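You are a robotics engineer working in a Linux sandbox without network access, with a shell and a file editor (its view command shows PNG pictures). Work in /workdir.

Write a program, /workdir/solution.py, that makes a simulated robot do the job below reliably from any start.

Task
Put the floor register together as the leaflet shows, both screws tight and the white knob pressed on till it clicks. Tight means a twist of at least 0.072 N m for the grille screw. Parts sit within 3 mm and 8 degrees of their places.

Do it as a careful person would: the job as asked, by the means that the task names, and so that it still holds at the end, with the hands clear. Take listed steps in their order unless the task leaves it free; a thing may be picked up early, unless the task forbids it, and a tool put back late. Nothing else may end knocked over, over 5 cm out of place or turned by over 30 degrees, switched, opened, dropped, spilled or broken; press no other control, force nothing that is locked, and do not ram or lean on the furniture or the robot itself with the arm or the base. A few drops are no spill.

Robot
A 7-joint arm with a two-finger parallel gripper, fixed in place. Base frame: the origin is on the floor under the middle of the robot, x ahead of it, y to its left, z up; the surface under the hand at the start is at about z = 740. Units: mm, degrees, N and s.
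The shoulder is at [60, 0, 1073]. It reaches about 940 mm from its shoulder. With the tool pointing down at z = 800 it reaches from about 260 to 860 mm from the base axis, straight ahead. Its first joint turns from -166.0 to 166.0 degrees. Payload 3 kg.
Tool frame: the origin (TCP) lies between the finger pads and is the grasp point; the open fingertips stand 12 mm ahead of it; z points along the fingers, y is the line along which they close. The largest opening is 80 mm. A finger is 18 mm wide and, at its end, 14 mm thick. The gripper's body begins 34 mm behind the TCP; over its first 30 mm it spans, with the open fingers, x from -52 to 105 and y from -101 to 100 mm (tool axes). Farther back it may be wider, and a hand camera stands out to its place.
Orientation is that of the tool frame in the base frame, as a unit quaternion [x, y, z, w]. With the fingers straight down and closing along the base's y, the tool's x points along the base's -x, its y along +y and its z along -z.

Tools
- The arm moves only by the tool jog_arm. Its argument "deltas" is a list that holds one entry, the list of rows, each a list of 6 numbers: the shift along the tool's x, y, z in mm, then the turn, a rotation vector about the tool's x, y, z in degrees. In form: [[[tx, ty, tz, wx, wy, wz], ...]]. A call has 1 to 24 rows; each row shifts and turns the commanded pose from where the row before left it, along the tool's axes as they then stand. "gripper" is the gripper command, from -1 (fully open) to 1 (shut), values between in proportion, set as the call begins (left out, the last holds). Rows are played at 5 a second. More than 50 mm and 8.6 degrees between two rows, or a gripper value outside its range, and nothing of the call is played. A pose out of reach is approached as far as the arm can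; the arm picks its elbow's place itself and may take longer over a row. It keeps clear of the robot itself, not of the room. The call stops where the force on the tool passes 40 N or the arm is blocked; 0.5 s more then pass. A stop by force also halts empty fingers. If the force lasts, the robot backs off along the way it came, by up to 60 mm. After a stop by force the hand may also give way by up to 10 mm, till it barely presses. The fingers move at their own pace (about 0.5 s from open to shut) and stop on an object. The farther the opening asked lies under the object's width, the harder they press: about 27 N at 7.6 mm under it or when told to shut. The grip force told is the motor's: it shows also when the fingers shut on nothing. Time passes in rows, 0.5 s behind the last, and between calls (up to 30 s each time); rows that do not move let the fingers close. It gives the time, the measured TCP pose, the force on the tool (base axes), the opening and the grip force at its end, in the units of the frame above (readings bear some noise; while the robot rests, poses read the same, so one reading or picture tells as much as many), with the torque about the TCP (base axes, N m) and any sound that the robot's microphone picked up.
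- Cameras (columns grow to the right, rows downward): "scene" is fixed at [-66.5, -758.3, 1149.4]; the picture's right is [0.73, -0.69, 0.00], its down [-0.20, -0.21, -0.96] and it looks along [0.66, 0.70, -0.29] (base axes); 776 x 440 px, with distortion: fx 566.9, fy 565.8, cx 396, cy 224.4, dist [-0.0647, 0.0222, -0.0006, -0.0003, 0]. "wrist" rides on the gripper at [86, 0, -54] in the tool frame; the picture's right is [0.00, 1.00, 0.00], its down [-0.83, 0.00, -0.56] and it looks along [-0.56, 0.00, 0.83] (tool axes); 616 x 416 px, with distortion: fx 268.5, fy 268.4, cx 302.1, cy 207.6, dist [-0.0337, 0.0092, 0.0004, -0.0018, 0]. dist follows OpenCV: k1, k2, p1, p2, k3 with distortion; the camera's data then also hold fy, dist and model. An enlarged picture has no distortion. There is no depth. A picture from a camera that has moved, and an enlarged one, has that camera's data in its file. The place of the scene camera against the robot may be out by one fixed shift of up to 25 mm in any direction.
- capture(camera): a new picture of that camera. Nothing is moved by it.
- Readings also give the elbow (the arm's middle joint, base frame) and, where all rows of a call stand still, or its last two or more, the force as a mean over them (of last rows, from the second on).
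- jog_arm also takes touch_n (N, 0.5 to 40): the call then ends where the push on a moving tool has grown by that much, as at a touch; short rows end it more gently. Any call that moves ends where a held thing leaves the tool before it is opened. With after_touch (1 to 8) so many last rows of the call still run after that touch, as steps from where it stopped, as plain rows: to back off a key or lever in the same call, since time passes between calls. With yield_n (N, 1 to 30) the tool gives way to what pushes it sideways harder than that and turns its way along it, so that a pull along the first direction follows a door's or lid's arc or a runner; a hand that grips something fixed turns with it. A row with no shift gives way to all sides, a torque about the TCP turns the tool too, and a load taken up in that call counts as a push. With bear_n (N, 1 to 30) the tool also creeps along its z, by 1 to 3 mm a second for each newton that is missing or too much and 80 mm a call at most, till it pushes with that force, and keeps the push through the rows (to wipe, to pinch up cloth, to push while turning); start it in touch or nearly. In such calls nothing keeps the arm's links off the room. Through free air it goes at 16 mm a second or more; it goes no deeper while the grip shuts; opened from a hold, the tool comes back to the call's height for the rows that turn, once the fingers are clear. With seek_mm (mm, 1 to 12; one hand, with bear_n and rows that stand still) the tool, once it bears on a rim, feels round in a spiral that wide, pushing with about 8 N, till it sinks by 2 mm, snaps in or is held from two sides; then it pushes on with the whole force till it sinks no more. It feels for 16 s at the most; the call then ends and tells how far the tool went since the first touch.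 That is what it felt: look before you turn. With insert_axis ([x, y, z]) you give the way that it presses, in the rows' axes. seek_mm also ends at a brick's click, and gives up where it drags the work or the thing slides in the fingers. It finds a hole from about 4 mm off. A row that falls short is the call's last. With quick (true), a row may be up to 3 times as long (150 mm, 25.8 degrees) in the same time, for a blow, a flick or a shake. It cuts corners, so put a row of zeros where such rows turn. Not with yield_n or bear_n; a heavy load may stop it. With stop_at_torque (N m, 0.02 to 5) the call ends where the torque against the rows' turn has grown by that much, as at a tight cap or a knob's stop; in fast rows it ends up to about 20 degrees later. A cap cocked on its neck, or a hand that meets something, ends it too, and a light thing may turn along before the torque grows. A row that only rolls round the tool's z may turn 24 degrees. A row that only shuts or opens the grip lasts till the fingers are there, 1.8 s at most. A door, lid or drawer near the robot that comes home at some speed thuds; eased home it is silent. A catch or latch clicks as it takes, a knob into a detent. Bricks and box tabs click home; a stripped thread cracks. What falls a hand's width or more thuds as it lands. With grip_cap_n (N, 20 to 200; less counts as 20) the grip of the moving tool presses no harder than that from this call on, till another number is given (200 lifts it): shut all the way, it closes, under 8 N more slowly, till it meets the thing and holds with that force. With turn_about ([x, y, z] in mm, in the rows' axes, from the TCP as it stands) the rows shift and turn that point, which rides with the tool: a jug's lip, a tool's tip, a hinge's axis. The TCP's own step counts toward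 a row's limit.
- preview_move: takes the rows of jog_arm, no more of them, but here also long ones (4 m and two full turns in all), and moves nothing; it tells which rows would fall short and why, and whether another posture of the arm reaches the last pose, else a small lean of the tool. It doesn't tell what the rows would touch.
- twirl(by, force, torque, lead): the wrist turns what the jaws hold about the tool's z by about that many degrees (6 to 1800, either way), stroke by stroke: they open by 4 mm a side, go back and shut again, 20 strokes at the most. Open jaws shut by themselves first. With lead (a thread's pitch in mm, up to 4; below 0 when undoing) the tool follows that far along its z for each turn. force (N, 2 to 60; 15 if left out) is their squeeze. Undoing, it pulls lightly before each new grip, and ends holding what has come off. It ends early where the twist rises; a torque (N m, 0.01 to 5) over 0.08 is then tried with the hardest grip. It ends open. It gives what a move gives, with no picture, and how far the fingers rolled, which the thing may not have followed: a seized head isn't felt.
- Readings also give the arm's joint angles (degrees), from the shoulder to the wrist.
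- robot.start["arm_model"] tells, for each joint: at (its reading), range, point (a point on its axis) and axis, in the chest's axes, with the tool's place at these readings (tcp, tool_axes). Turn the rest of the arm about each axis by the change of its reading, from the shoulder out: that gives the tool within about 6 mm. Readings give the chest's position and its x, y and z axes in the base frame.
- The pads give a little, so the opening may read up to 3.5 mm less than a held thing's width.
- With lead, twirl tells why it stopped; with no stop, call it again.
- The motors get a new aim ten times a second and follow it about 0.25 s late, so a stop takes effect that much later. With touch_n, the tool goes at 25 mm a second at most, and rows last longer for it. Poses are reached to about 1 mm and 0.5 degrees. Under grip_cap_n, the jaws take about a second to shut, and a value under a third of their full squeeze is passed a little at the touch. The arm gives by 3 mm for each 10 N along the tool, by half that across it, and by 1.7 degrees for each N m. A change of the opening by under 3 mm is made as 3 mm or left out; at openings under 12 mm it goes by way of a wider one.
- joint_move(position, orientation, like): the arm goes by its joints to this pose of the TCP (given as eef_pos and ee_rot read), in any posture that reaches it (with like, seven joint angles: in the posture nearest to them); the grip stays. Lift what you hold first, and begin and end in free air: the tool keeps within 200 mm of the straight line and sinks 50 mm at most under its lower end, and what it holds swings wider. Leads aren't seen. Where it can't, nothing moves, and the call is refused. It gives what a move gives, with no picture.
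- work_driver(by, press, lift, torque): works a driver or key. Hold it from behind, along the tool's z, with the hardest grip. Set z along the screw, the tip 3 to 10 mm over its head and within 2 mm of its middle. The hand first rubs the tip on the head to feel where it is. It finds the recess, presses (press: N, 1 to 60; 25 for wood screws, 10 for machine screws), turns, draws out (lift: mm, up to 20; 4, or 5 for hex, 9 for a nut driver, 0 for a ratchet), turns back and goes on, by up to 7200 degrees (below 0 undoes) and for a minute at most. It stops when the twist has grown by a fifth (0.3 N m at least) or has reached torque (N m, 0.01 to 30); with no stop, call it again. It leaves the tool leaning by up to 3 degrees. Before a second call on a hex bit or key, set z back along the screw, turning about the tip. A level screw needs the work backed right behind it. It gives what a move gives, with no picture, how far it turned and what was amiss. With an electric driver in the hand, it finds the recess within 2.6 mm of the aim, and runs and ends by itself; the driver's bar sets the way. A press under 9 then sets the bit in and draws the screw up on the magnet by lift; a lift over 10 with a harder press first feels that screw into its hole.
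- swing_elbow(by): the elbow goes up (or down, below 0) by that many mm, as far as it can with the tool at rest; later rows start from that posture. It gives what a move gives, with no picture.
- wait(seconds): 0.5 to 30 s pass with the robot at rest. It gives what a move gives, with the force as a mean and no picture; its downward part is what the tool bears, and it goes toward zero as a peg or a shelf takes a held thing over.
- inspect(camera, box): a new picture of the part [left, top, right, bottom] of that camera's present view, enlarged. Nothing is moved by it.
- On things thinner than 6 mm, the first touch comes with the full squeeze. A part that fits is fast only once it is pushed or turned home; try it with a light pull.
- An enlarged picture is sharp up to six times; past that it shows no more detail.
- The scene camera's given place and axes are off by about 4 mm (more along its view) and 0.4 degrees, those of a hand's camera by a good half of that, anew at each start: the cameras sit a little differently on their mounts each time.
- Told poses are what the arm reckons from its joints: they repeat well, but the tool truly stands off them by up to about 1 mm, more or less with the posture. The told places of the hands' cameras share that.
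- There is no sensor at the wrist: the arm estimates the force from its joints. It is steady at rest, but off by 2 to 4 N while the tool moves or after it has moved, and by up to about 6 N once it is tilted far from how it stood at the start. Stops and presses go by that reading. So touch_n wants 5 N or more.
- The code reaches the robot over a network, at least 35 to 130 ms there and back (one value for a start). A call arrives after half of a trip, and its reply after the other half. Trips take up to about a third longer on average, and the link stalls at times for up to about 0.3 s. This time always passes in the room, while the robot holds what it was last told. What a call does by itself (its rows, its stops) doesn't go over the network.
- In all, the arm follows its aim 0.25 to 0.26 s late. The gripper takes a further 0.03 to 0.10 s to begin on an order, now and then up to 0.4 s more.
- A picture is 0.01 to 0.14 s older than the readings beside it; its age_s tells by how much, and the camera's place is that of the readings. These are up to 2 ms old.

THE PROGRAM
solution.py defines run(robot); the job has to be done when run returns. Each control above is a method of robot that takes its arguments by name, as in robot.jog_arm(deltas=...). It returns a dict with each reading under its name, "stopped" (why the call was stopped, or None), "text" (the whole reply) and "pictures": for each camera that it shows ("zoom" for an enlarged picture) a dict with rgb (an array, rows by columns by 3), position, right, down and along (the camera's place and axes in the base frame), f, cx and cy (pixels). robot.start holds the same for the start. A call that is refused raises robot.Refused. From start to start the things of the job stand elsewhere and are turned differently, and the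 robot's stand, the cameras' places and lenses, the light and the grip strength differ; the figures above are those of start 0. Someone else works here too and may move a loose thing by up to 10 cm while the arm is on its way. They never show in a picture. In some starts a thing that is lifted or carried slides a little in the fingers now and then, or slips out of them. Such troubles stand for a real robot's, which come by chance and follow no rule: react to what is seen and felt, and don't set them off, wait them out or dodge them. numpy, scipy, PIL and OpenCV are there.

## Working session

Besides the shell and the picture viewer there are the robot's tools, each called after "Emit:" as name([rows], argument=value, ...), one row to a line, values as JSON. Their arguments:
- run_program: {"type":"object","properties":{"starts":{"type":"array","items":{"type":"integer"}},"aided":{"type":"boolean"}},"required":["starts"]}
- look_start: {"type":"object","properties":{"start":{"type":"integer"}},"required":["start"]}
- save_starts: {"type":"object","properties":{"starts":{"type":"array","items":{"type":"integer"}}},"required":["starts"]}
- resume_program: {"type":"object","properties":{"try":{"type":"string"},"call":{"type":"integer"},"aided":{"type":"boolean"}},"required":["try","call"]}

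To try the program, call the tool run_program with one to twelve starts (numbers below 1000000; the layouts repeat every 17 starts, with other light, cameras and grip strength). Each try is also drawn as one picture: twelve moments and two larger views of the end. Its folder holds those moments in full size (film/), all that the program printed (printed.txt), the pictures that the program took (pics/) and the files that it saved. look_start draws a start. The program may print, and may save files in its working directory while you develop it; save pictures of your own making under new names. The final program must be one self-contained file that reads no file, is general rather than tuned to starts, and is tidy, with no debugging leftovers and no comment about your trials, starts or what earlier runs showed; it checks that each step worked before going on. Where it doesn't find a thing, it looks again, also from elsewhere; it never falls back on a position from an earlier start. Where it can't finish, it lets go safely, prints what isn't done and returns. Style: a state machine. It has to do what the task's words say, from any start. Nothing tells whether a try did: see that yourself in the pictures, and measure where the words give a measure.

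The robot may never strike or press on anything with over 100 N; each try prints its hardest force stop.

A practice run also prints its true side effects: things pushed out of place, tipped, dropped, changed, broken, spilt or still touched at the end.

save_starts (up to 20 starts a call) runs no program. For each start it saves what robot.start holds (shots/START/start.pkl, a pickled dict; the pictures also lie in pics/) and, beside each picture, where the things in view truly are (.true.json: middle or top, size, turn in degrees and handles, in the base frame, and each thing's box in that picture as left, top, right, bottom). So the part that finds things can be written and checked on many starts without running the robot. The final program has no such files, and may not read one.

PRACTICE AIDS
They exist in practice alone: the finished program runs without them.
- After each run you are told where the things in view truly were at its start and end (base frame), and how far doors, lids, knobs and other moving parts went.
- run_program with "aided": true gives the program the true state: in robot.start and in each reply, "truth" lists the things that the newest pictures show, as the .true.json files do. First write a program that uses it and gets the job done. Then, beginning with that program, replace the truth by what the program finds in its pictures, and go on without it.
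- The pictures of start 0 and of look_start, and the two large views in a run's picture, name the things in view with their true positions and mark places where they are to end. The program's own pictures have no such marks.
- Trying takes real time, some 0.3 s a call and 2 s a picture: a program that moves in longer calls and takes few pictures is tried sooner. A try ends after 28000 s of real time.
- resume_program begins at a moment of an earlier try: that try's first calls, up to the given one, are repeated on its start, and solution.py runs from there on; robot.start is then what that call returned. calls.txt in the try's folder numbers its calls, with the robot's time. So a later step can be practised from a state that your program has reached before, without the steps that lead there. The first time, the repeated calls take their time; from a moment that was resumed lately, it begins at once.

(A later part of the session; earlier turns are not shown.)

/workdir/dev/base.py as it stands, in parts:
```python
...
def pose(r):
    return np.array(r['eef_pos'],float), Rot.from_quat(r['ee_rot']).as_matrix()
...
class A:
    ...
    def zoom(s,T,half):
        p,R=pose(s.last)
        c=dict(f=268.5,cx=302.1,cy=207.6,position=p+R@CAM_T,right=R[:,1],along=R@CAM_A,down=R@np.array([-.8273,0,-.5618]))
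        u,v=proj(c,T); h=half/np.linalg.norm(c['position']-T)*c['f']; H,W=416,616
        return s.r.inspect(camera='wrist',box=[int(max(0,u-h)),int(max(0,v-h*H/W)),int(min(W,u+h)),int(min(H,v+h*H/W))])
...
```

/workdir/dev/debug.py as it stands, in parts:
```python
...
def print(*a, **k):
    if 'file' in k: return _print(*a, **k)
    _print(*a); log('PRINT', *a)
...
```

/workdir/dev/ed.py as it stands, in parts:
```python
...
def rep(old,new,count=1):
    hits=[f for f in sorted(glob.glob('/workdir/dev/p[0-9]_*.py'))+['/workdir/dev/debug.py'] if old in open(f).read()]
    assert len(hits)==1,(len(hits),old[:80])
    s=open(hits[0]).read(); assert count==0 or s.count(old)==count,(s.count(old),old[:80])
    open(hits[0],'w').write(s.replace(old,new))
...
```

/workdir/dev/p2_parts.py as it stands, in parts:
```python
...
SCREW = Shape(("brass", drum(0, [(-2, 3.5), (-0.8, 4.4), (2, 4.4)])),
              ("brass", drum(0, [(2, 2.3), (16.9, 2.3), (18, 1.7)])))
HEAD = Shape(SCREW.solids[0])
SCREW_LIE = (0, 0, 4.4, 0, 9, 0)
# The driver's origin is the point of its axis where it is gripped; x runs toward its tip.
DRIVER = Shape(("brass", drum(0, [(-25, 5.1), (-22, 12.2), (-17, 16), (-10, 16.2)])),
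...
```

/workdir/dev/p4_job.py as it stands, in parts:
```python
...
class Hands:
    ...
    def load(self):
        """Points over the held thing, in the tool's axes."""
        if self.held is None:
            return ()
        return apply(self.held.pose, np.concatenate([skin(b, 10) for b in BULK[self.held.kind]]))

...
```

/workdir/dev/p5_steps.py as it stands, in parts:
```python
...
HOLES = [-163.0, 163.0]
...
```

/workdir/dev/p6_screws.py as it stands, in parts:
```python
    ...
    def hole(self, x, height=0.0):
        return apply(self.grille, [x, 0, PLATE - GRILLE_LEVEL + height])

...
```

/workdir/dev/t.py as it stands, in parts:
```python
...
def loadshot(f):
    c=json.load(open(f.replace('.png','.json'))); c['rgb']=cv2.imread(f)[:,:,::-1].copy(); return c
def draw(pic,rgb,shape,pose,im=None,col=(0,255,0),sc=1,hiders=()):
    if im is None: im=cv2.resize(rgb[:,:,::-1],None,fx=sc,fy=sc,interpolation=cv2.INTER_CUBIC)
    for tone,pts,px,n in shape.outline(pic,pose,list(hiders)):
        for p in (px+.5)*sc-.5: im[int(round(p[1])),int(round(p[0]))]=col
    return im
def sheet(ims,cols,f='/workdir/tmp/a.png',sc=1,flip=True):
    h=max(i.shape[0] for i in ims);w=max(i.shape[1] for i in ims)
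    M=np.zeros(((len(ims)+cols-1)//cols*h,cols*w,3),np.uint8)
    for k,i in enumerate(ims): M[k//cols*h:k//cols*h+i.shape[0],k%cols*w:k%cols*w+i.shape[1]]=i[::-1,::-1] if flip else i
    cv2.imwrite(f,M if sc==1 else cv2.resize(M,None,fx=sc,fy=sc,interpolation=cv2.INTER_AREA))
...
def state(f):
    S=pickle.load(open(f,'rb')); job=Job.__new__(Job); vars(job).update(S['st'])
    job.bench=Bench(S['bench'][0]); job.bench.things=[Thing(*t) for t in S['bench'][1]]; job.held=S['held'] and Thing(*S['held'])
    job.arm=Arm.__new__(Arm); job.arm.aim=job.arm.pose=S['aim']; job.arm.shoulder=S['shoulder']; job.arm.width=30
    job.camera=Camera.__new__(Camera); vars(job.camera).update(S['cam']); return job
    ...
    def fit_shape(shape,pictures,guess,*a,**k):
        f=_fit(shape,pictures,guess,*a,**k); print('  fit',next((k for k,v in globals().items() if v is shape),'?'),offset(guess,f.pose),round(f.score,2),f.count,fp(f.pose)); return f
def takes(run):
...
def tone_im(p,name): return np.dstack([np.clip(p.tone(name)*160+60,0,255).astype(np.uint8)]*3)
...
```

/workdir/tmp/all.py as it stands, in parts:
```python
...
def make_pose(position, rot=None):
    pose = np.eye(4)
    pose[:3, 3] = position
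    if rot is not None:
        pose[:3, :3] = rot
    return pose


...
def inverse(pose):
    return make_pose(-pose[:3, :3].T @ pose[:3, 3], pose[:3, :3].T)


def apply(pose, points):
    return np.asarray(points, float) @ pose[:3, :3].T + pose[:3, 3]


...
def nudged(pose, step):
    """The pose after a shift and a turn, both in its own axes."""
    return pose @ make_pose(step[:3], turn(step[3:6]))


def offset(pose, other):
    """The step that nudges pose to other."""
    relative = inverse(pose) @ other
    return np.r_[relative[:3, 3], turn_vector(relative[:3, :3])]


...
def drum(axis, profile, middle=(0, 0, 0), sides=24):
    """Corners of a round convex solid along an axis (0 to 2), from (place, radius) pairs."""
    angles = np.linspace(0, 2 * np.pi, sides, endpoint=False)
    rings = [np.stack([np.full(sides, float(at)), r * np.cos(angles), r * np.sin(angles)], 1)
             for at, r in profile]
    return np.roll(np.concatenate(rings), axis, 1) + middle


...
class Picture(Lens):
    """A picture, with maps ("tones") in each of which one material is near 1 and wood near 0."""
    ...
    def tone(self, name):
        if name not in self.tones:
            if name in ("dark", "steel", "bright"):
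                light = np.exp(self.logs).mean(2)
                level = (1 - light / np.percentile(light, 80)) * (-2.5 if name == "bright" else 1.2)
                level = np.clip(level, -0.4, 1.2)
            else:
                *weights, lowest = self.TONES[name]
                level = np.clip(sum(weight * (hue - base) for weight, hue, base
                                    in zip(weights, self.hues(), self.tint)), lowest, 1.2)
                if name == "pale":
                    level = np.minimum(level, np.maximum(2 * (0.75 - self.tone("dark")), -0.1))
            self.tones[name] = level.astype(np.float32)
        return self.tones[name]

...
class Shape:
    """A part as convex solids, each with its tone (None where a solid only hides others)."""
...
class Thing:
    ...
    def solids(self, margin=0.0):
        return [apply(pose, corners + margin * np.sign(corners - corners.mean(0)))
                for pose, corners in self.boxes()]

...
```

```bash
cd /workdir && cat dev/p6_screws.py dev/p7_driver.py dev/p9_run.py
```

```text
    # -- loose screws

    def locate_screw(self, place):
        """Looks at a brass speck from two sides; gives its pose if it is a screw."""
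        pictures, rays = [], []
        for side, elevation in ((-35, 82), (45, 55)):
            picture = self.view(place, 165, heading(place) + side, elevation, span=34, width=40)
            pixel = picture.speck("brass", place, 25, (40, 260))
            if pixel is None:
                return None
            pictures.append(picture)
            rays.append((picture.eye, picture.ray(pixel)))
            place = picture.on_level(pixel, place[2])
        middle = meeting(rays, place)
        for picture, (eye, ray) in zip(pictures, rays):
            picture.pose = shifted(picture.pose, middle - eye - ((middle - eye) @ ray) * ray)
        guesses = [nudged(make_pose(middle, turn_z(yaw) @ turn([0, pitch, 0])), [-6.5, 0, 0, 0, 0, 0])
                   for pitch in range(-81, 90, 18) for yaw in range(0, 360, 15)]
        guesses.sort(key=lambda pose: -sum(
            sample(p.tone("brass"), p.project(apply(pose, SCREW.corners * 0.9))).mean() for p in pictures))
        best = best_fit(fit_shape(SCREW, pictures, guess, (3, 3, 3, 0, 25, 25), 3, slack=0.5)
                        for guess in guesses[:4])
        return best.pose if best.score > 0.5 else None

    def find_screws(self, count):
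        bench = self.bench
        for again in (False, True):
            for x, y in self.lookouts(again) if len(bench.all("screw")) < count else ():
                tiles = [self.snap(bench.at(x, y + along), 230) for along in (-140, 70)]
                hiders = [solid for thing in bench.things for solid in thing.solids(3)[:2]
                          if thing.kind in ("frame", "leaflet", "driver", "louver", "screw", "head")]
                plan = Plan(tiles, nudged(bench.pose, [x, -20, 6, 0, 0, 0]), (215, 250), 1, hiders)
                for pose, _ in plan.search(SCREW, range(0, 360, 30), 5, (25, 25), 3, 0.3):
                    screw = self.locate_screw(apply(pose, [6.5, 0, 6]))
                    if screw is not None and all(
                            thing.distance(screw[None, :3, 3]) > 2 for thing in bench.all("screw")):
                        bench.add("screw", screw)
                    if len(bench.all("screw")) >= count:
                        return

    def screw_grip(self, point, yaw, tilt, aside):
        """The hand with its fingertips down on the surface under the point, beside it."""
        rot = hand_down(yaw, tilt)
        hand = make_pose(point - rot @ [aside, 0, 8.5], rot)
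        return raised(hand, self.bench.level_under(point) - apply(hand, fingertips(0)[0])[:, 2].min())

    def pinch(self, screw, grip, widths):
        """From above the grip: down till the fingertips touch, and shut."""
        arm = self.arm
        arm.go(raised(grip, arm.aim[2, 3] - grip[2, 3]), step=15)
        touched = arm.feel((grip[2, 3] + 14 - arm.aim[2, 3]) * UP, 10, step=5)
        if not touched:
            arm.settle(raised(grip, 14), (0.6, 0.6, 0.8), 3)
            arm.feel(-16.5 * UP, 6)
        if arm.pose[2, 3] > grip[2, 3] + 2.5:
            arm.rise(40)
            self.bench.forget(screw)
            raise Trouble("something is in the way of the screw")
        self.shut_on(screw, widths)

    def plan_shift(self, screw):
        """(cost, grip, opening): any grip on a screw, across its head or from end to end."""
        axis, offers = screw.pose[:3, 0], []
        for yaw in heading(axis) + np.arange(0, 360, 15):
            along = abs(hand_down(yaw)[:, 1] @ axis)
            for tilt, aside in itertools.product((0, 15, -15, 25, -28), (0, 4, -4, 6, -6)):
                cost = abs(tilt) / 10 + aside ** 2 / 12 + self.chance.uniform(0, 1.5)
                if along < 0.3:
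                    offers.append((cost + 8 * along, self.screw_grip(screw.place, yaw, tilt, aside), 18))
                elif along > 0.97:
                    offers.append((cost + 3, self.screw_grip(screw.place + 8 * axis, yaw, tilt, aside), 29))
        return self.cheapest(offers, [screw], 0.5, spare=6)

    def shift_screw(self, screw, plan):
        """Lays a screw where it can be taken for its hole."""
        _, grip, width = plan
        self.travel(raised(grip, 45), width)
        self.pinch(screw, grip, (4, 21.5))
        if self.arm.width < 12:
            self.centre_hold()
        self.arm.rise(20, step=5)
        self.put_down(self.screw_bed()).pose[2, 3] = TABLE + 4.2

    def screw_bed(self):
        """A pose for the held screw, lying free on the table with room for the leaning hand."""
        hold, offers = self.held.pose, []
        tilt = min((0, -20, 15, -40), key=lambda t: abs((hand_down(0, t) @ hold[:3, 0])[2] + 0.15) + abs(t) / 150)
        points = np.r_[apply(hold, SCREW.corners), fingertips(0)[0]]
        for spot in self.free_spots():
            for yaw in heading(spot) + np.arange(-90, 181, 45):
                rot = hand_down(yaw, tilt)
                hand = make_pose(spot - rot @ hold[:3, 3], rot)
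                hand = raised(hand, TABLE - apply(hand, points)[:, 2].min())
                cost = np.linalg.norm(spot - self.arm.pose[:3, 3]) / 60 + 6 * self.arm.strain(hand)
                offers.append((cost, self.leaning_grip(hand @ hold, -30), 18, hand @ hold))
        plan = self.cheapest(offers, least_room=10, spare=12)
        if plan is None:
            raise Trouble("no free place for the screw")
        return plan[3]

    def leaning_grip(self, screw_pose, tilt):
        """A grip on a lying screw's head that lets its shank stand out beyond the fingertips."""
        return self.screw_grip(screw_pose[:3, 3], yaw_of(screw_pose) + 180, tilt, tilt / 12)

    def clear_screws(self):
        """Moves aside any screw that would ride on the grille or be roofed over by it."""
        self.find_screws(len(self.empty_holes))
        grille, frame = self.need("grille")[0], self.bench.all("frame")[0]
        for screw in self.bench.all("screw"):
            riding = grille.distance(screw.place[None]) < 12 and screw.place[2] > TABLE + 9
            plan = (riding or frame.distance(screw.place[None]) < 45) and self.plan_shift(screw)
            if plan:
                self.shift_screw(screw, plan)
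                return self.clear_screws
        return self.fit_grille

    # -- grille

    def fit_grille(self):
        arm, bench = self.arm, self.bench
        grille = self.need("grille")[0]
        side = heading(grille.place) + wrap(yaw_of(grille.pose) + 90 - heading(grille.place), 180)
        picture = self.view(apply(grille.pose, GRILLE.middle), 260, side, 85, span=195, width=60)
        self.refit(grille, GRILLE_RIM, [picture], (8, 8, 1.5, 0, 0, 8))
        offers = []
        for end in (0, 180):
            for roll in (0, 3, -3, 6, -6, 9, -9, 13, -13):
                hold = make_pose([0, 0, 16], hand_down(end, 0, roll))
                strain = min(arm.strain(self.grille_seat(way) @ hold) for way in (0, 180))
                offers.append((abs(roll) / 2 + 6 * strain ** 2, grille.pose @ hold, 34, hold))
        plan = self.cheapest(offers, [grille])
        if plan is None:
            raise Trouble("the grille cannot be gripped")
        _, grasp, width, hold = plan
        self.travel(raised(grasp, 60), width)
        self.refit(grille, GRILLE, [self.camera.take()], (2, 2, 1, 0, 0, 0.5), 4, 0.4)
        self.take_hold(grille, grille.pose @ hold, (18, 25))
        self.centre_hold()
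        arm.rise(30, step=3)
        self.seat_grille(min((0, 180), key=lambda way: arm.strain(self.hand_for(self.grille_seat(way)))))
        self.done.add("grille")
        return self.fit_screw

    def grille_seat(self, way):
        return nudged(self.frame, [0, 0, GRILLE_LEVEL, 0, 0, way])

    def seat_grille(self, way):
        arm, seat = self.arm, self.grille_seat(way)
        self.travel(self.hand_for(raised(seat, 45)))
        for x, y in ((0, 0), (0, 1), (0, -1), (1.5, 0), (-1.5, 0)):
            arm.go(self.hand_for(raised(seat, 28)), step=8)
            self.check_hold(GRILLE, self.camera.take(), (3, 0.7, 3, 4, 4, 1), 8, 0.4)
            arm.settle(self.hand_for(nudged(seat, [x, y, 10, 0, 0, 0])), (0.6, 0.5, 1.5))
            arm.feel(-14 * UP, 10)
            if (arm.pose @ self.held.pose)[2, 3] < seat[2, 3] + 1.8:
                break
        else:
            raise Trouble("the grille does not go down into the frame")
        self.let_go(34, 60)
        picture = self.view(self.in_frame(0, PLATE)[:3, 3], 300, yaw_of(self.bench.pose) + 90, 88, 195, 60)
        fit = fit_shape(GRILLE_RIM, [picture], seat, (3, 3, 1, 0, 0, 2), 5, slack=0.8)
        miss = offset(seat, fit.pose)
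        if fit.score < 0.5 or np.abs(miss).max() > 3:
            raise Trouble("the grille does not sit on the frame")
        self.grille = nudged(seat, miss * [1, 1, 0, 0, 0, 1] + [0, 0, 0, 0, 0, way])
        self.bench.add("grille", self.grille)

    # -- screws into their holes

    def hole(self, x, height=0.0):
        return apply(self.grille, [x, 0, PLATE - GRILLE_LEVEL + height])

    def fit_screw(self):
        if not self.empty_holes:
            return self.take_driver
        arm, bench = self.arm, self.bench
        self.find_screws(1)
        if not bench.all("screw"):
            raise Trouble("no screw in sight")
        screw = bench.all("screw")[0]
        bench.forget(screw)
        pose = self.locate_screw(apply(screw.pose, [6.5, 0, 0]))
        if pose is None:
            raise Trouble("the screw is not where it was")
        screw = bench.add("screw", pose)
        plan = None
        if pose[2, 3] < TABLE + 8 and abs(pose[2, 0] + 0.15) < 0.25:
            screw.pose = nudged(flat_pose(*pose[:2, 3], yaw_of(pose)), SCREW_LIE)
            plan = self.cheapest([(0.1 * (35 + tilt), self.leaning_grip(screw.pose, tilt), 18, tilt)
                                  for tilt in (-35, -28, -20)], [screw], 3, spare=6)
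        if plan is None or arm.strain(plan[1]) > 0.85:
            plan = self.plan_shift(screw)
            if plan is None:
                bench.forget(screw)
                raise Trouble("a screw lies where the fingers cannot reach it")
            self.shift_screw(screw, plan)
            return self.fit_screw
        _, grip, width, tilt = plan
        self.travel(raised(grip, 35), width=26)
        self.refit(screw, SCREW, [self.snap(screw.place, 26)], (4, 4, 0, 0, 0, 10), 4, 0.45)
        screw.pose = nudged(flat_pose(*screw.place[:2], yaw_of(screw.pose)), SCREW_LIE)
        arm.grip(width)
        self.pinch(screw, self.leaning_grip(screw.pose, tilt), (6, 10))
        self.centre_hold()
        arm.rise(20, step=5)
        x = min(self.empty_holes, key=lambda x: np.linalg.norm(self.hole(x) - arm.pose[:3, 3]))
        snapshot(self, "x"); self.exp(x)
        self.drop_screw_in(x)
        self.empty_holes.remove(x)
        self.loose_holes.append(x)
        bench.add("head", make_pose(self.hole(x)))
        return self.run_in_screw

    def screw_hand(self, tip, face):
        """The hand that holds the screw upright with its tip at that point."""
        hold = self.held.pose
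        rot = hand_down(face, 40)
        rot = turn_onto(rot @ hold[:3, 0], -UP) @ rot
        return make_pose(tip - rot @ apply(hold, [18, 0, 0]), rot)

    def drop_screw_in(self, x):
        arm = self.arm
        plan = self.cheapest([(0, self.screw_hand(self.hole(x, -7), face), 18, face)
                              for face in yaw_of(self.grille) + np.arange(0, 360, 15)], spare=12)
        if plan is None:
            raise Trouble("no room for the hand at the hole")
        face = plan[3]
        self.travel(self.screw_hand(self.hole(x, 20), face))
        for miss in ((0, 0), (2, 0), (-2, 0), (0, 2), (0, -2), (4, 0), (-4, 0)):
            aim = turn_z(face) @ [*miss, 0]
            arm.go(self.screw_hand(self.hole(x, 8) + aim, face), step=6)
            picture = self.snap(apply(arm.pose @ self.held.pose, [10, 0, 0]), 26)
            self.check_hold(SCREW, picture, (2, 0.5, 1, 0, 6, 3), 4, 0.4)
            arm.settle(self.screw_hand(self.hole(x, 3) + aim, face), (0.6, 0.5, 0.6))
            arm.feel(-10 * UP, 6, step=1)
            if apply(arm.pose @ self.held.pose, [18, 0, 0])[2] < self.hole(x, -3.5)[2]:
                break
        else:
            raise Trouble("the screw does not go into its hole")
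        self.let_go(18, 40)

    def head_height(self, x):
        """How high the top of the screw's head stands over the plate; None if there is none."""
        picture = self.view(self.hole(x, 8), 130, None, 45, span=26, width=30)
        fit = best_fit(fit_shape(HEAD, [picture], make_pose(self.hole(x, height), turn([0, 90, 0])),
                                 (3, lean, lean, 0, 0, 0), 4)
                       for height, lean in ((2, 0.4), (6, 0.7), (10, 1.5), (14, 2.5), (17, 2.5)))
        return fit.pose[2, 3] + 2 - self.hole(x)[2] if fit.score > 0.55 else None

    def run_in_screw(self):
        """Turns the screw in with the fingers until its head is down."""
        arm, x = self.arm, self.loose_holes[-1]
        hand = make_pose(self.hole(x, TIP_REACH), hand_down(heading(self.hole(x)) + 45))
        for _ in range(4):
            self.travel(raised(hand, 35), width=24)
            arm.settle(raised(hand, 22), (0.5, 0.5, 1))
            arm.feel(-24 * UP, 6)
            arm.rise(1)
            for _ in range(2):
                arm.do("twirl", by=1800, force=15)
                if arm.reply["fingers rolled"] < 1700:
                    break
            arm.rise(30)
            arm.unwind()
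            height = self.head_height(x)
            if height is None:
                self.empty_holes.append(self.loose_holes.pop())
                self.bench.forget(self.bench.all("head")[-1])
                return self.fit_screw
            if height < HEAD_HEIGHT + 1.2:
                return self.fit_screw
        raise Trouble("the screw does not run in")

    # -- tightening

    def take_driver(self):
        driver = self.need("driver")[0]
        picture = self.view(apply(driver.pose, DRIVER.middle), 230, span=125, width=50)
        self.refit(driver, DRIVER_CAPS, [picture])
        plan = self.cheapest([(0.3 * (40 + tilt), make_pose(driver.place, hand_down(
            yaw_of(driver.pose) + 180, tilt)), 50) for tilt in (-40, -32, -24, -12)], [driver])
        if plan is None:
            raise Trouble("the driver cannot be gripped")
        if self.driver_home is None:
            self.driver_home = driver.pose
        self.travel(raised(plan[1], 60), width=50)
        self.take_hold(driver, plan[1], (28, 36))
        self.centre_hold()
        self.arm.rise(30, step=5)
        return self.align_driver

    def driver_tip(self):
        return apply(self.held.pose, [TIPS["driver"], 0, 0])

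    def over(self, point, yaw):
        """The upright hand with the driver's tip at the point."""
        return make_pose(point - hand_down(yaw) @ self.driver_tip(), hand_down(yaw))

    def touch_table(self, hand):
        self.travel(raised(hand, 25))
        if not self.arm.feel(-40 * UP, 5):
            raise Trouble("the driver does not meet the table")

    def align_driver(self):
        """Props the tip on the table and turns the hand until the driver lines up with it."""
        arm = self.arm
        if self.held is None:
            return self.take_driver
        offers = []
        for spot in self.free_spots():
            for aside in (45, 60, 90, 120, -60, -90):
                yaw = heading(spot) + aside
                cost = (np.linalg.norm(spot - arm.pose[:3, 3]) / 150 + abs(aside - 70) / 90
                        + 6 * arm.strain(self.over(spot, yaw)) + self.chance.uniform(0, 0.5))
                offers.append((cost, self.propped(spot, yaw, 20, 20 + self.slant()), 34, spot, yaw))
        plan = self.cheapest(offers, least_room=20)
        if plan is None:
            raise Trouble("no free place to prop the driver")
        spot, yaw = plan[3:]
        for _ in range(4):
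            slant = self.slant()
            if abs(slant) > 3:
                lean = math.copysign(20, slant)
                self.touch_table(self.propped(spot, yaw, lean, lean + slant))
                arm.go(make_pose(arm.aim[:3, 3], hand_down(yaw, lean * 0.93)), turn_step=3)
                self.swivelled(0)
                arm.rise(25, step=5)
            self.touch_table(self.over(spot, yaw))
            self.held.pose[2, 3] += arm.height - self.driver_tip()[2]
            arm.rise(45)
            guess = arm.pose @ self.held.pose
            picture = self.camera.take(apply(guess, box((60, 185), 22, 22)))
            fit = best_fit(fit_shape(DRIVER_NOSE, [picture], nudged(guess, [0, 0, 0, 0, swing, 0]),
                                     (0.3, 0.5, 1.5, 0, 3, 1), 3) for swing in (0, 1.5, -1.5, 3, -3, 6, -6))
            if fit.score < 0.5:
                raise Trouble("the driver does not sit in the fingers as it should")
            self.held.pose = inverse(arm.pose) @ fit.pose
            if abs(self.slant()) <= 3:
                return self.tighten_screw
        raise Trouble("the driver does not line up with the fingers")

    def tighten_screw(self):
        arm = self.arm
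        x = min(self.loose_holes, key=lambda x: np.linalg.norm(self.hole(x) - arm.pose[:3, 3]))
        top = self.hole(x, HEAD_HEIGHT)
        plan = self.cheapest([(abs(aside - 70) / 30, self.over(top, heading(top) + aside), 34,
                               heading(top) + aside) for aside in range(-30, 151, 20)], least_room=10)
        if plan is None:
            raise Trouble("no room for the driver at the screw")
        yaw = plan[3]
        self.travel(self.over(top + 28 * UP, yaw))
        fit = fit_shape(HEAD, [self.snap(top, 22)], make_pose(top - 2 * UP, turn([0, 90, 0])),
                        (0, 3, 3, 0, 0, 0), 4, DRIVER.placed(arm.pose @ self.held.pose))
        if fit.score < 0.4:
            raise Trouble("the screw's head is not in sight")
        top = fit.pose[:3, 3] + 2 * UP
        arm.settle(self.over(top + 8 * UP, yaw), (0.6, 0.5, 1.5))
        arm.do("work_driver", by=720, press=10, lift=4, torque=TIGHT)
        tight = "twist" in str(arm.reply["stopped"])
        arm.rise(25, step=5)
        arm.unwind()
        if not tight:
            raise Trouble("the driver did not tighten the screw")
        self.loose_holes.remove(x)
        return self.align_driver if self.loose_holes else self.return_driver

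    def return_driver(self):
        """Props the tip where it lay, and swings the handle down onto the table."""
        arm, home = self.arm, self.driver_home
        tip, yaw = apply(home, [TIPS["driver"], 0, 0]), yaw_of(home) + 180
        tip[2] = TABLE
        slant = self.slant()
        self.touch_table(self.propped(tip, yaw, -40 - slant, -40))
        arm.go(*[self.propped(tip, yaw, lean, -40)
                 for lean in np.linspace(-40 - slant, -80, 12)], touch_n=25)
        self.swivelled(40)
        arm.feel(-20 * UP, 12)
        self.let_go(50, 60)
        self.bench.add("driver", home)
        return self.fit_knob

    # -- knob

    def fit_knob(self):
        arm = self.arm
        knob = self.need("knob")[0]
        plan = self.cheapest([(abs(aside - 20) / 60, make_pose(knob.place + 16 * UP, hand_down(
            heading(knob.place) + aside)), 36) for aside in range(-90, 181, 15)], [knob])
        if plan is None:
            raise Trouble("the knob cannot be gripped")
        self.travel(raised(plan[1], 65), width=36)
        self.refit(knob, KNOB, [self.close_up(KNOB, knob.pose, 14)], (8, 8, 0, 0, 0, 0), least=0.45)
        self.take_hold(knob, make_pose(knob.place + 16 * UP, plan[1][:3, :3]), (16, 22))
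        self.held.pose = make_pose(self.held.pose[:3, 3] * [1, 0, 1], np.diag([-1.0, 1.0, -1.0]))
        arm.rise(25)
        self.set_knob_on()
        self.done.add("knob")
        return self.press_knob

    def set_knob_on(self):
        arm = self.arm
        stem = self.bar_seat(0)
        yaw = min((yaw_of(stem) + aside for aside in (0, 180)),
                  key=lambda yaw: arm.strain(make_pose(stem[:3, 3], hand_down(yaw))))
        self.travel(self.hand_for(flat_pose(*stem[:2, 3], yaw, TABLE + 100)))
        for miss in ((0, 0), (1.2, 0), (-1.2, 0), (0, 1.2), (0, -1.2)):
            arm.go(self.hand_for(flat_pose(*stem[:2, 3], yaw, TABLE + 92)), step=6)
            picture = self.snap(apply(stem, [0, 0, 68]), 36)
            self.check_hold(KNOB_BODY, picture, (2, 0.5, 2, 0, 3, 0), 4, 0.0)
            fit = fit_shape(STEM, [picture], stem, (3, 2, 0, 0, 0, 0), 4)
            if fit.score > 0.4:
                stem = fit.pose
            place = apply(stem, [*miss, 0])
            arm.settle(self.hand_for(flat_pose(*place[:2], yaw, TABLE + 76)), (0.5, 0.5, 1))
            arm.feel(-14 * UP, 8, step=1)
            if (arm.pose @ self.held.pose)[2, 3] < TABLE + 70:
                break
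        else:
            raise Trouble("the knob does not go onto the stem")
        self.let_go(36, 30)
        self.bench.add("knob", flat_pose(*stem[:2, 3], yaw, TABLE + KNOB_LEVEL + 4))

    def press_knob(self):
        """Presses the knob home with the shut fingertips, harder each time, until it clicks."""
        arm, knob = self.arm, self.bench.all("knob")[0]
        home = make_pose([*knob.place[:2], TABLE + KNOB_LEVEL + KNOB_HEIGHT + TIP_REACH],
                         hand_down(yaw_of(knob.pose)))
        self.travel(raised(home, 25), width=0)
        for force, step in ((25, 1), (38, 1), (40, 3)):
            arm.settle(raised(home, 13), (0.7, 0.7, 1.5))
            arm.feel(-30 * UP, force, step)
            clicked = "snap" in str(arm.reply.get("heard"))
            arm.rise(13, step=5)
            if clicked:
                arm.rise(30)
                return self.finish
        raise Trouble("the knob does not click")

    def finish(self):
        self.view(self.in_frame(0, PLATE)[:3, 3], 300, yaw_of(self.bench.pose) + 90, 60, 195, 60)
        return None


    # -- the state machine

    def recover(self):
        """Frees the hand after a setback: a thing that it still holds goes back."""
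        arm = self.arm
        arm.rest()
        arm.aim = arm.pose
        if self.held and not self.widths[0] < arm.width < self.widths[1]:
            self.held = None
        arm.rise(30, step=6)
        if self.held:
            self.put_down(self.home)

    def work(self, step):
        setbacks = 0
        while step:
            try:
                step = step()
            except Trouble as trouble:
                print(f"{step.__name__}: {trouble}")
                setbacks += 1
                if setbacks > 3:
                    return
                self.recover()


def run(robot):
    job = Job(robot)
    job.work(job.find_frame)
```

```bash
cd /workdir && cat dev/debug.py dev/build.py dev/t.py dev/ed.py dev/lg.sh dev/mont.py dev/fits.py; python3 dev/mont.py tmp/a.png 2 1 0 runs/034_start1/pics/408_zoom.png runs/034_start1/pics/414_zoom.png runs/034_start1/pics/420_zoom.png runs/034_start1/pics/425_zoom.png
```

```text
# ======== dev only
import pickle, base64, time, sys, traceback
np.set_printoptions(precision=2, suppress=True, linewidth=200)
DBG = dict(n=0, calls=0, t=0, truth={}, pics=0)
class Spy:
    def __init__(s, r): s.r = r; s.start = r.start; s.Refused = r.Refused
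    def __getattr__(s, name):
        f = getattr(s.r, name)
        def call(**kw):
            r = f(**kw); DBG['calls'] += 1; DBG['t'] = r.get('time_s', DBG['t'])
            if name in ('capture', 'inspect'): DBG['pics'] += 1
            if r.get('truth'): DBG['truth'] = r['truth']
            if r.get('stopped') or r.get('heard') or name in ('twirl', 'work_driver'):
                log('   ', name, {k: v for k, v in kw.items() if k != 'deltas'}, '->', r.get('stopped'), r.get('heard') or '', np.array(r['eef_pos']), 'F', np.array(r['ft_force']), 'w', r['grip_width'], r['text'].split('time_s')[0][:400] + ' ... ' + ' | '.join(l for l in r['text'].split('\n')[1:] if l.split(':')[0] not in ('eef_pos', 'ee_rot', 'ft_force', 'grip_width', 'elbow', 'chest position', 'chest axes')) if name != 'jog_arm' else '')
            return r
        return call
LOG = open('log.txt', 'w')
def log(*a):
    print(f"[{DBG['calls']} {DBG['t']:.0f}s]", *a, file=LOG, flush=True)
_print = print
def print(*a, **k):
    if 'file' in k: return _print(*a, **k)
    _print(*a); log('PRINT', *a)
_fit = fit_shape
PENDING = {}
def report_fit(who, f, shape, pictures, guess, hiders):
    name = next((k for k, v in globals().items() if v is shape), '?')
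    DBG['n'] += 1
    log(f"  fit#{DBG['n']} {name} {who} d", offset(guess, f.pose), f'score {f.score:.2f} n {f.count} at', f.pose[:3, 3], f'{yaw_of(f.pose):.1f}')
    if who not in ('find', 'find_leaflet', '<listcomp>'):
        ims = []
        for p in pictures:
            im = np.clip(np.exp(p.logs) - 6, 0, 255); im = (255 * (im / 255) ** 0.7).astype(np.uint8)[:, :, ::-1].copy()
            for tone, pts, px, n in shape.outline(p, f.pose, list(hiders)):
                for q in px: im[int(round(q[1])), int(round(q[0]))] = (0, 255, 0)
            ims.append(cv2.resize(im[::-1, ::-1], (616, 416)) if abs(im.shape[0] - 416) > 3 else np.pad(im[::-1, ::-1], ((0, 4), (0, 4), (0, 0)))[:416, :616])
        cv2.imwrite(f"fit{DBG['n']:03d}_{name}.jpg", np.hstack(ims), [1, 92])
def fit_shape(shape, pictures, guess, spread, reach, hiders=(), slack=0.4):
    f = _fit(shape, pictures, guess, spread, reach, hiders, slack); who = sys._getframe(1).f_code.co_name
    if who in QUIET: PENDING[id(f)] = (f, shape, pictures, guess, hiders)
    else: report_fit(who, f, shape, pictures, guess, hiders)
    return f
_best = best_fit
def best_fit(fits):
    fits = list(fits); f = _best(fits)
    if id(f) in PENDING: report_fit(sys._getframe(1).f_code.co_name + str([round(g.score, 2) for g in fits[:6]]), *PENDING[id(f)])
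    PENDING.clear(); return f
QUIET = ('<genexpr>',)
_settle = Arm.settle
def settle(s, goal, *a, **k):
    c = DBG['calls']; _settle(s, goal, *a, **k); log('   settle', DBG['calls'] - c, 'miss', offset(s.pose, goal), 'aim', offset(s.pose, s.aim)[:3], 'j', np.array(s.reply['joint angles']).round())
Arm.settle = settle
_feel = Arm.feel
def feel(s, shift, *a, **k):
    r = _feel(s, shift, *a, **k); log('   feel', np.array(shift), r, 'h', round(s.height, 2), 'aim', offset(s.pose, s.aim)[:3], 'F', s.reply['ft_force']); return r
Arm.feel = feel
_grip = Arm.grip
def grip(s, w):
    r = _grip(s, w); log('   grip', w, '->', r, s.reply['finger_force']); return r
Arm.grip = grip
_check = Hands.check_hold
def check_hold(s, *a, **k):
    _check(s, *a, **k); log('   held', s.held.kind, s.held.pose[:3, 3], 'x', s.held.pose[:3, 0] * 57.3, 'y', s.held.pose[:3, 1] * 57.3)
Hands.check_hold = check_hold
_loc = Job.locate_screw
def locate_screw(s, place):
    r = _loc(s, place); log('   locate', apply(inverse(s.bench.pose), place), '->', None if r is None else (apply(inverse(s.bench.pose), r[:3, 3]), r[:3, 0])); return r
Job.locate_screw = locate_screw
_survey = Hands.survey
def survey(s, again=False):
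    _survey(s, again); log('SURVEY', again, [(t.kind, *apply(inverse(s.bench.pose), t.place)[:2].round().astype(int).tolist(), round(wrap(yaw_of(t.pose) - yaw_of(s.bench.pose)))) for t in s.bench.things[2:]])
Hands.survey = survey
def snapshot(job, name):
    cam = {k: v for k, v in vars(job.camera).items() if k not in ('robot', 'arm')}
    cam['shot'] = {k: (v if k != 'rgb' else v.shape) for k, v in cam['shot'].items()}
    st = {k: v for k, v in vars(job).items() if k not in ('robot', 'arm', 'camera', 'bench', 'held')}
    bench = job.bench and (job.bench.pose, [(t.kind, t.pose) for t in job.bench.things])
    held = job.held and (job.held.kind, job.held.pose)
    pickle.dump(dict(step=name, cam=cam, st=st, bench=bench, held=held, aim=job.arm.aim, shoulder=job.arm.shoulder, calls=DBG['calls']), open(f"state{DBG['calls']}.pkl", 'wb'))
def wrap_step(name):
    f = getattr(Job, name)
    def step(job):
        log('STEP', name); DBG['step'] = name; snapshot(job, name)
        try: return f(job)
        except Trouble as e: log('TROUBLE', name, e); raise
    step.__name__ = name; setattr(Job, name, step)
for _n in STEP_NAMES:
    if hasattr(Job, _n): wrap_step(_n)
_run = run
def restore(robot, S):
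    job = Job.__new__(Job); job.robot = robot
    job.arm = Arm.__new__(Arm); job.arm.robot = robot; job.arm.take(robot.start); job.arm.aim = S['aim']; job.arm.shoulder = S['shoulder']; job.arm.wrist_range = (-209, 119)
    job.camera = Camera.__new__(Camera); vars(job.camera).update(S['cam'], robot=robot, arm=job.arm); job.camera.shot['rgb'] = np.zeros(job.camera.shot['rgb'], np.uint8)
    vars(job).update(FRESH); vars(job).update(S['st'])
    job.bench = Bench(S['bench'][0]); job.bench.things = [Thing(*t) for t in S['bench'][1]]; job.held = S['held'] and Thing(*S['held'])
    DBG['calls'] = S['calls']
    return job
def run(robot):
    robot = Spy(robot); t0 = time.time()
    try:
        if RESUME:
            S = pickle.loads(base64.b64decode(RESUME)); job = restore(robot, S)
            if 'experiment' in globals(): experiment(job)
            else: job.work(getattr(job, S['step']))
        else: _run(robot)
    except Exception:
        log(traceback.format_exc()); _print(traceback.format_exc()[-900:])
    _print(f"calls {DBG['calls']} pics {DBG['pics']} sim {DBG['t']:.0f}s real {time.time() - t0:.0f}s cpu {time.process_time():.0f}s")
_take = Camera.take
TAKES = []
def take(s, *a, **k):
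    p = _take(s, *a, **k)
    TAKES.append(dict(call=DBG['calls'], pose=p.pose, tint=p.tint, hiders=p.hiders, hand=s.arm.pose, width=s.arm.width, mount=s.mount, who=sys._getframe(1).f_code.co_name, step=DBG.get('step')))
    pickle.dump(TAKES, open('takes.pkl', 'wb')); return p
Camera.take = take
"""build.py final | dev [statefile [experiment.py]]"""
import glob,sys,base64
src=''.join(open(f).read() for f in sorted(glob.glob('/workdir/dev/p[0-9]_*.py')))
if sys.argv[1]=='dev':
    res=base64.b64encode(open(sys.argv[2],'rb').read()).decode() if len(sys.argv)>2 else ''
    src+='\nSTEP_NAMES="find_frame look_round fit_louver fit_bar clear_screws fit_grille fit_screw run_in_screw take_driver align_driver tighten_screw return_driver fit_knob press_knob finish".split()\nRESUME=%r\nFRESH=dict(driver_home=None)\n'%res+open('/workdir/dev/debug.py').read()
    if len(sys.argv)>3: src+='\n'+open(sys.argv[3]).read()
open('/workdir/solution.py','w').write(src); compile(src,'s','exec'); print(len(src.split('\n')),'lines')
"""offline harness"""
import pickle,glob,json,os,sys,time
import numpy as np
np.set_printoptions(precision=2,suppress=True,linewidth=170)
open('/workdir/tmp/all.py','w').write(''.join(open(_f).read() for _f in sorted(glob.glob('/workdir/dev/p[0-9]_*.py')))); exec(compile(open('/workdir/tmp/all.py').read(),'/workdir/tmp/all.py','exec'))
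def told_cam(c): return make_pose(c['position'],Rotation.from_matrix(np.stack([c['right'],c['down'],c['along']],1)).as_matrix())
def data(s):
    d=pickle.load(open(f'/workdir/runs/019_start{s}/data.pkl','rb'))
    for l in d['log']:
        l['shot']=dict(l['cam'],rgb=cv2.imdecode(l['jpg'],1)); l['hand']=make_pose(l['eef'],Rotation.from_quat(l['rot']).as_matrix())
    return d
def loadshot(f):
    c=json.load(open(f.replace('.png','.json'))); c['rgb']=cv2.imread(f)[:,:,::-1].copy(); return c
def draw(pic,rgb,shape,pose,im=None,col=(0,255,0),sc=1,hiders=()):
    if im is None: im=cv2.resize(rgb[:,:,::-1],None,fx=sc,fy=sc,interpolation=cv2.INTER_CUBIC)
    for tone,pts,px,n in shape.outline(pic,pose,list(hiders)):
        for p in (px+.5)*sc-.5: im[int(round(p[1])),int(round(p[0]))]=col
    return im
def sheet(ims,cols,f='/workdir/tmp/a.png',sc=1,flip=True):
    h=max(i.shape[0] for i in ims);w=max(i.shape[1] for i in ims)
    M=np.zeros(((len(ims)+cols-1)//cols*h,cols*w,3),np.uint8)
    for k,i in enumerate(ims): M[k//cols*h:k//cols*h+i.shape[0],k%cols*w:k%cols*w+i.shape[1]]=i[::-1,::-1] if flip else i
    cv2.imwrite(f,M if sc==1 else cv2.resize(M,None,fx=sc,fy=sc,interpolation=cv2.INTER_AREA))
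def fp(p): return np.r_[p[:3,3],yaw_of(p)]
def calibrate(shot,mount,width):
    tips=Shape(*[('dark',apply(inverse(mount),t)) for t in fingertips(width)],sharp=lambda p:(lambda q:(abs(q[:,1])<width/2+8)&(q[:,2]>-6))(apply(mount,p)))
    p=Picture(shot,np.eye(4)); f=fit_shape(tips,[p],np.eye(4),(3,3,4,0,0,.3),3,slack=.25)
    return mount@inverse(f.pose),f,p,tips
def prep(s):
    d=data(s); L=d['log']; M0=inverse(L[0]['hand'])@told_cam(L[0]['cam'])
    l=[l for l in L if l['tag']=='tile'][0]; M,f,_,_=calibrate(l['shot'],M0,l['width'])
    F=[t for t in d['truth'] if t['name']=='register frame'][0]; F0=flat_pose(*F['centre'][:2],F['yaw'])
    for l in L: l['pic']=Picture(l['shot'],l['hand']@M,hiders=[apply(l['hand'],c) for c in finger_solids(l['width'])])
    p=L[1]['pic']; g=apply(F0,np.stack(np.meshgrid(np.arange(-450,450,10.),np.arange(-250,100,10.),[0]),-1).reshape(-1,3)); px=p.project(g); px=px[p.shows(px)]
    tint=[float(np.median(sample(h,px))) for h in p.hues()]
    for l in L: l['pic'].tint=tint
    d['F']=F0; d['M']=M; d['tag']=lambda t:[l for l in L if l['tag']==t]; d['T']=lambda n:[t for t in d['truth'] if t['name']==n]
    return d
NOM=make_pose([86,0,-54],np.array([[0,1,0],[-.8273,0,-.5618],[-.5618,0,.8273]]).T)
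def state(f):
    S=pickle.load(open(f,'rb')); job=Job.__new__(Job); vars(job).update(S['st'])
    job.bench=Bench(S['bench'][0]); job.bench.things=[Thing(*t) for t in S['bench'][1]]; job.held=S['held'] and Thing(*S['held'])
    job.arm=Arm.__new__(Arm); job.arm.aim=job.arm.pose=S['aim']; job.arm.shoulder=S['shoulder']; job.arm.width=30
    job.camera=Camera.__new__(Camera); vars(job.camera).update(S['cam']); return job
def pic(job,f,w):
    c=loadshot(f); hand=told_cam(c)@inverse(NOM); return Picture(c,hand@job.camera.mount,job.camera.tint,[apply(hand,q) for q in finger_solids(w)])
def show(job): print([(t.kind,*apply(inverse(job.bench.pose),t.place)[:2].round().astype(int).tolist(),round(wrap(yaw_of(t.pose)-yaw_of(job.bench.pose)))) for t in job.bench.things[2:]])
_fit=fit_shape
def verbose():
    global fit_shape
    def fit_shape(shape,pictures,guess,*a,**k):
        f=_fit(shape,pictures,guess,*a,**k); print('  fit',next((k for k,v in globals().items() if v is shape),'?'),offset(guess,f.pose),round(f.score,2),f.count,fp(f.pose)); return f
def takes(run):
    run=glob.glob(f'/workdir/runs/{run:03d}_*')[0] if isinstance(run,int) else run
    T=pickle.load(open(run+'/takes.pkl','rb')); out=[]
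    files=[f for f in sorted(glob.glob(run+'/pics/*.png'),key=lambda f:int(os.path.basename(f).split('_')[0])) if 'scene' not in f and not os.path.basename(f).startswith('000')]
    for t,f in zip(T,files[-len(T):]):
        c=loadshot(f); p=Picture(c,t['pose'],t['tint'],t['hiders']); p.rgb=c['rgb']; p.file=f
        for k in ('call','hand','width','mount','who','step'): setattr(p,k,t[k])
        out.append(p)
    return out
def truth(start):
    seen={}
    for f in glob.glob(f'/workdir/shots/{start%17}/pics/*.true.json'):
        j=json.load(open(f)); j=j if isinstance(j,list) else j.get('things',j)
        for t in j: seen[(t['name'],tuple(np.round(t.get('centre',t.get('top')))))]=t
    return list(seen.values())
def tone_im(p,name): return np.dstack([np.clip(p.tone(name)*160+60,0,255).astype(np.uint8)]*3)
def measure(make,x0,cases,spread=FLAT,reach=3,rounds=4,slack=.4,prior=2.0,hiders=()):
    """cases: (pictures, pose). Alternates pose fits and a joint linear step on the dimensions."""
    x=np.array(x0,float); poses=[c[1] for c in cases]; free=np.flatnonzero(spread); n=len(x)
    for r in range(rounds):
        shape=make(*x); H=np.eye(n)/prior**2; g=(np.array(x0)-x)/prior**2; scores=[]
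        for i,(pics,_) in enumerate(cases):
            f=_fit(shape,pics,poses[i],spread,reach,hiders,slack); poses[i]=pose=f.pose; scores.append(round(f.score,2)); J=[];R=[];W=[]
            for p in pics:
                sc=p.pixels_per_mm(apply(pose,shape.middle)); placed=shape.placed(pose)
                idx=[k for k,(t,_) in enumerate(shape.solids) if t]
                for tone,pts,px,nm in shape.outline(p,pose,list(hiders)):
                    k=min(idx,key=lambda k:np.abs(depth_in(p.hull(placed[k])[0],p.flatten(apply(pose,pts)))).mean())
                    gaps,falls=find_edges(p.tone(tone),px,nm,max(2,1.5*sc),1.5); fl=p.flatten(apply(pose,pts)); d0=depth_in(p.hull(placed[k])[0],fl)
                    cols=[(depth_in(p.hull(make(*(x+.05*np.eye(n)[j])).placed(pose)[k])[0],fl)-d0)*p.focal[0]/.05/sc for j in range(n)]
                    cols+=[((p.project(apply(nudged(pose,.01*np.eye(6)[j]),pts))-px)*nm).sum(1)*100/sc for j in free]
                    J.append(np.stack(cols,1)); R.append(gaps/sc); W.append(np.clip(falls/.3-.2,0,1)/(1+(gaps/sc/.8)**2)**2)
            J,R,W=map(np.concatenate,(J,R,W)); A=(J.T*W)@J; b=J.T@(W*R); D=np.linalg.inv(A[n:,n:]+np.diag(np.array(spread,float)[free]**-2))
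            H+=A[:n,:n]-A[:n,n:]@D@A[n:,:n]; g+=b[:n]-A[:n,n:]@D@b[n:]
        x+=np.linalg.solve(H,g); print(r,x,scores)
    return x,poses
import glob
def rep(old,new,count=1):
    hits=[f for f in sorted(glob.glob('/workdir/dev/p[0-9]_*.py'))+['/workdir/dev/debug.py'] if old in open(f).read()]
    assert len(hits)==1,(len(hits),old[:80])
    s=open(hits[0]).read(); assert count==0 or s.count(old)==count,(s.count(old),old[:80])
    open(hits[0],'w').write(s.replace(old,new))
def between(start,end,new):
    hits=[f for f in sorted(glob.glob('/workdir/dev/p[0-9]_*.py')) if start in open(f).read()]
    assert len(hits)==1,(len(hits),start)
    s=open(hits[0]).read(); i=s.index(start); j=s.index(end,i+1) if end else len(s)
    open(hits[0],'w').write(s[:i]+new+s[j:])
#!/bin/bash
# lg.sh run [pattern]
d=$(ls -d /workdir/runs/$(printf %03d $1)_* | head -1)
grep -v "find d\|find_leaflet d" $d/log.txt | cut -c1-${W:-200} | sed 's/  */ /g; s/\[ /[/g' | grep "${2:-.}"
import sys,cv2,numpy as np
# usage: mont.py out cols scale rot files...
out,cols,sc,rot=sys.argv[1],int(sys.argv[2]),float(sys.argv[3]),int(sys.argv[4])
ims=[]
for f in sys.argv[5:]:
    im=cv2.imread(f)
    if rot: im=im[::-1,::-1].copy()
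    im=cv2.resize(im,None,fx=sc,fy=sc,interpolation=cv2.INTER_AREA if sc<1 else cv2.INTER_CUBIC)
    cv2.putText(im,'/'.join(f.split('/')[-3:]).replace('/pics','')[-28:],(3,12),0,0.42,(255,0,255),1)
    ims.append(im)
h=max(i.shape[0] for i in ims);w=max(i.shape[1] for i in ims)
rows=(len(ims)+cols-1)//cols
M=np.zeros((rows*h,cols*w,3),np.uint8)
for k,i in enumerate(ims): M[k//cols*h:k//cols*h+i.shape[0],k%cols*w:k%cols*w+i.shape[1]]=i
cv2.imwrite(out,M)
import cv2,numpy as np,glob,sys
ims=[]
for n in sys.argv[2:]:
    im=cv2.imread(glob.glob(f'/workdir/runs/{sys.argv[1]}*/fit{int(n):03d}*')[0]); ims.append(cv2.resize(im,None,fx=1.5,fy=1.5,interpolation=cv2.INTER_CUBIC)); cv2.putText(ims[-1],n,(5,20),0,.7,(255,0,255),2)
h=max(i.shape[0] for i in ims);w=max(i.shape[1] for i in ims); cols=2 if w<1000 else 1
M=np.zeros(((len(ims)+cols-1)//cols*h,cols*w,3),np.uint8)
for k,i in enumerate(ims): M[k//cols*h:k//cols*h+i.shape[0],k%cols*w:k%cols*w+i.shape[1]]=i
cv2.imwrite('/workdir/tmp/a.png',M)
```

View /workdir/tmp/a.png

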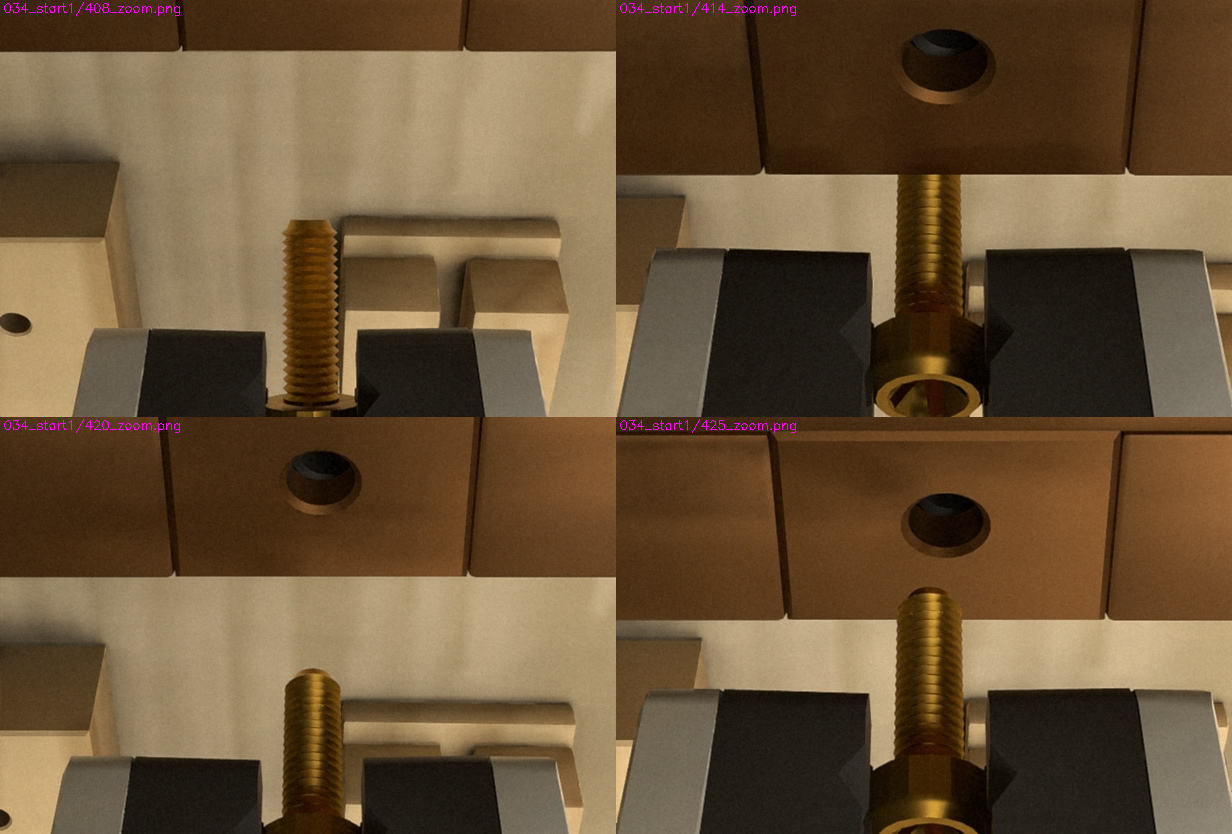

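```bash
cd /workdir && cat > tmp/e.py <<'EOF'
import sys; sys.path.insert(0,'dev')
from ed import *
rep('''            else:
                *weights, lowest = self.TONES[name]''','''            elif name == "shade":
                level = -1.2 * self.logs.mean(2)
            else:
                *weights, lowest = self.TONES[name]''')
rep('''HEAD = Shape(SCREW.solids[0])
''','''HEAD = Shape(SCREW.solids[0])
HOLE = Shape(("shade", drum(2, [(-0.55, 3.0), (-0.5, 3.0)])))
''')
EOF
python3 tmp/e.py; cat > tmp/o.py <<'EOF'
exec(open('/workdir/dev/t.py').read())
T=pickle.load(open('runs/034_start1/takes.pkl','rb')); F=sorted(glob.glob('runs/034_start1/pics/*zoom.png'))
job=state('runs/034_start1/state378.pkl'); ims=[]
TIP=Shape(*[(t,c-[18,0,0]) for t,c in SCREW.solids])
for t,f in list(zip(T,F))[-3:]:
    c=loadshot(f); p=Picture(c,t['pose'],t['tint'],t['hiders']); hand=t['hand']
    x=min(HOLES,key=lambda x:np.linalg.norm(job.hole(x)-hand[:3,3]))
    h=fit_shape(HOLE,[p],make_pose(job.hole(x)),(3,3,0,0,0,0),4); print('hole',job.hole(x),h.pose[:3,3],h.score,h.count)
    im=draw(p,c['rgb'],HOLE,h.pose)
    outward=np.sign(x)*job.grille[:3,0]
    g=nudged(hand@job.held.pose,[18,0,0,0,0,0])
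    if not ims: 
        tip=g[:3,3]+outward*((h.pose[:3,3]-g[:3,3])@outward+14.4); hold=inverse(hand)@make_pose(tip,g[:3,:3]); print('hold',hold[:3,3],job.held.pose[:3,3])
    else:
        for sp in ((2.5,.7,.3,0,8,2),(2.5,.7,2.5,0,8,2),(0.3,.7,2.5,0,8,2)):
            s=fit_shape(TIP,[p],hand@hold,sp,3); print(sp,offset(hand@hold,s.pose),s.score,s.count,'mid',apply(s.pose,[-8,0,0]),'tip',s.pose[:3,3])
            if sp[2]==.3: draw(p,c['rgb'],TIP,s.pose,im)
    ims+=[im,tone_im(p,'brass')]
sheet(ims,2,flip=False)
EOF
python3 tmp/o.py
```

```text
hole [ 543.46 -110.97  801.  ] [ 543.57 -118.56  801.  ] 0.7017543859649122 57
hold [-10.42   0.01  28.13] [-3.49 -0.   10.12]
hole [ 543.46 -110.97  801.  ] [ 543.46 -110.97  801.  ] 0.0 0
(2.5, 0.7, 0.3, 0, 8, 2) [  5.02   0.16   0.08   0.   -14.49  -0.48] 0.5510204081632653 147 mid [ 543.8  -136.04  812.8 ] tip [ 543.83 -134.04  805.06]
(2.5, 0.7, 2.5, 0, 8, 2) [ -0.41  -0.19   6.03   0.   -13.36  -1.44] 0.7254901960784313 153 mid [ 544.07 -129.94  818.27] tip [ 544.23 -128.09  810.48]
(0.3, 0.7, 2.5, 0, 8, 2) [ 0.03 -0.09  5.44  0.   -9.48 -0.88] 0.7241379310344828 145 mid [ 544.05 -129.99  817.93] tip [ 544.13 -128.67  810.04]
hole [ 543.46 -110.97  801.  ] [ 543.47 -122.08  801.  ] 0.6981132075471698 53
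(2.5, 0.7, 0.3, 0, 8, 2) [ 7.09 -0.47  0.13  0.   -7.75  0.26] 0.5726495726495726 117 mid [ 543.92 -119.57  809.8 ] tip [ 543.85 -118.49  801.88]
(2.5, 0.7, 2.5, 0, 8, 2) [-1.13 -0.18  8.92  0.   -5.23 -0.21] 1.0 120 mid [ 543.65 -110.42  818.07] tip [ 543.63 -109.69  810.1 ]
(0.3, 0.7, 2.5, 0, 8, 2) [-0.02 -0.14  7.79  0.   -6.14 -0.09] 0.9918032786885246 122 mid [ 543.61 -111.69  816.94] tip [ 543.58 -110.83  808.99]
```

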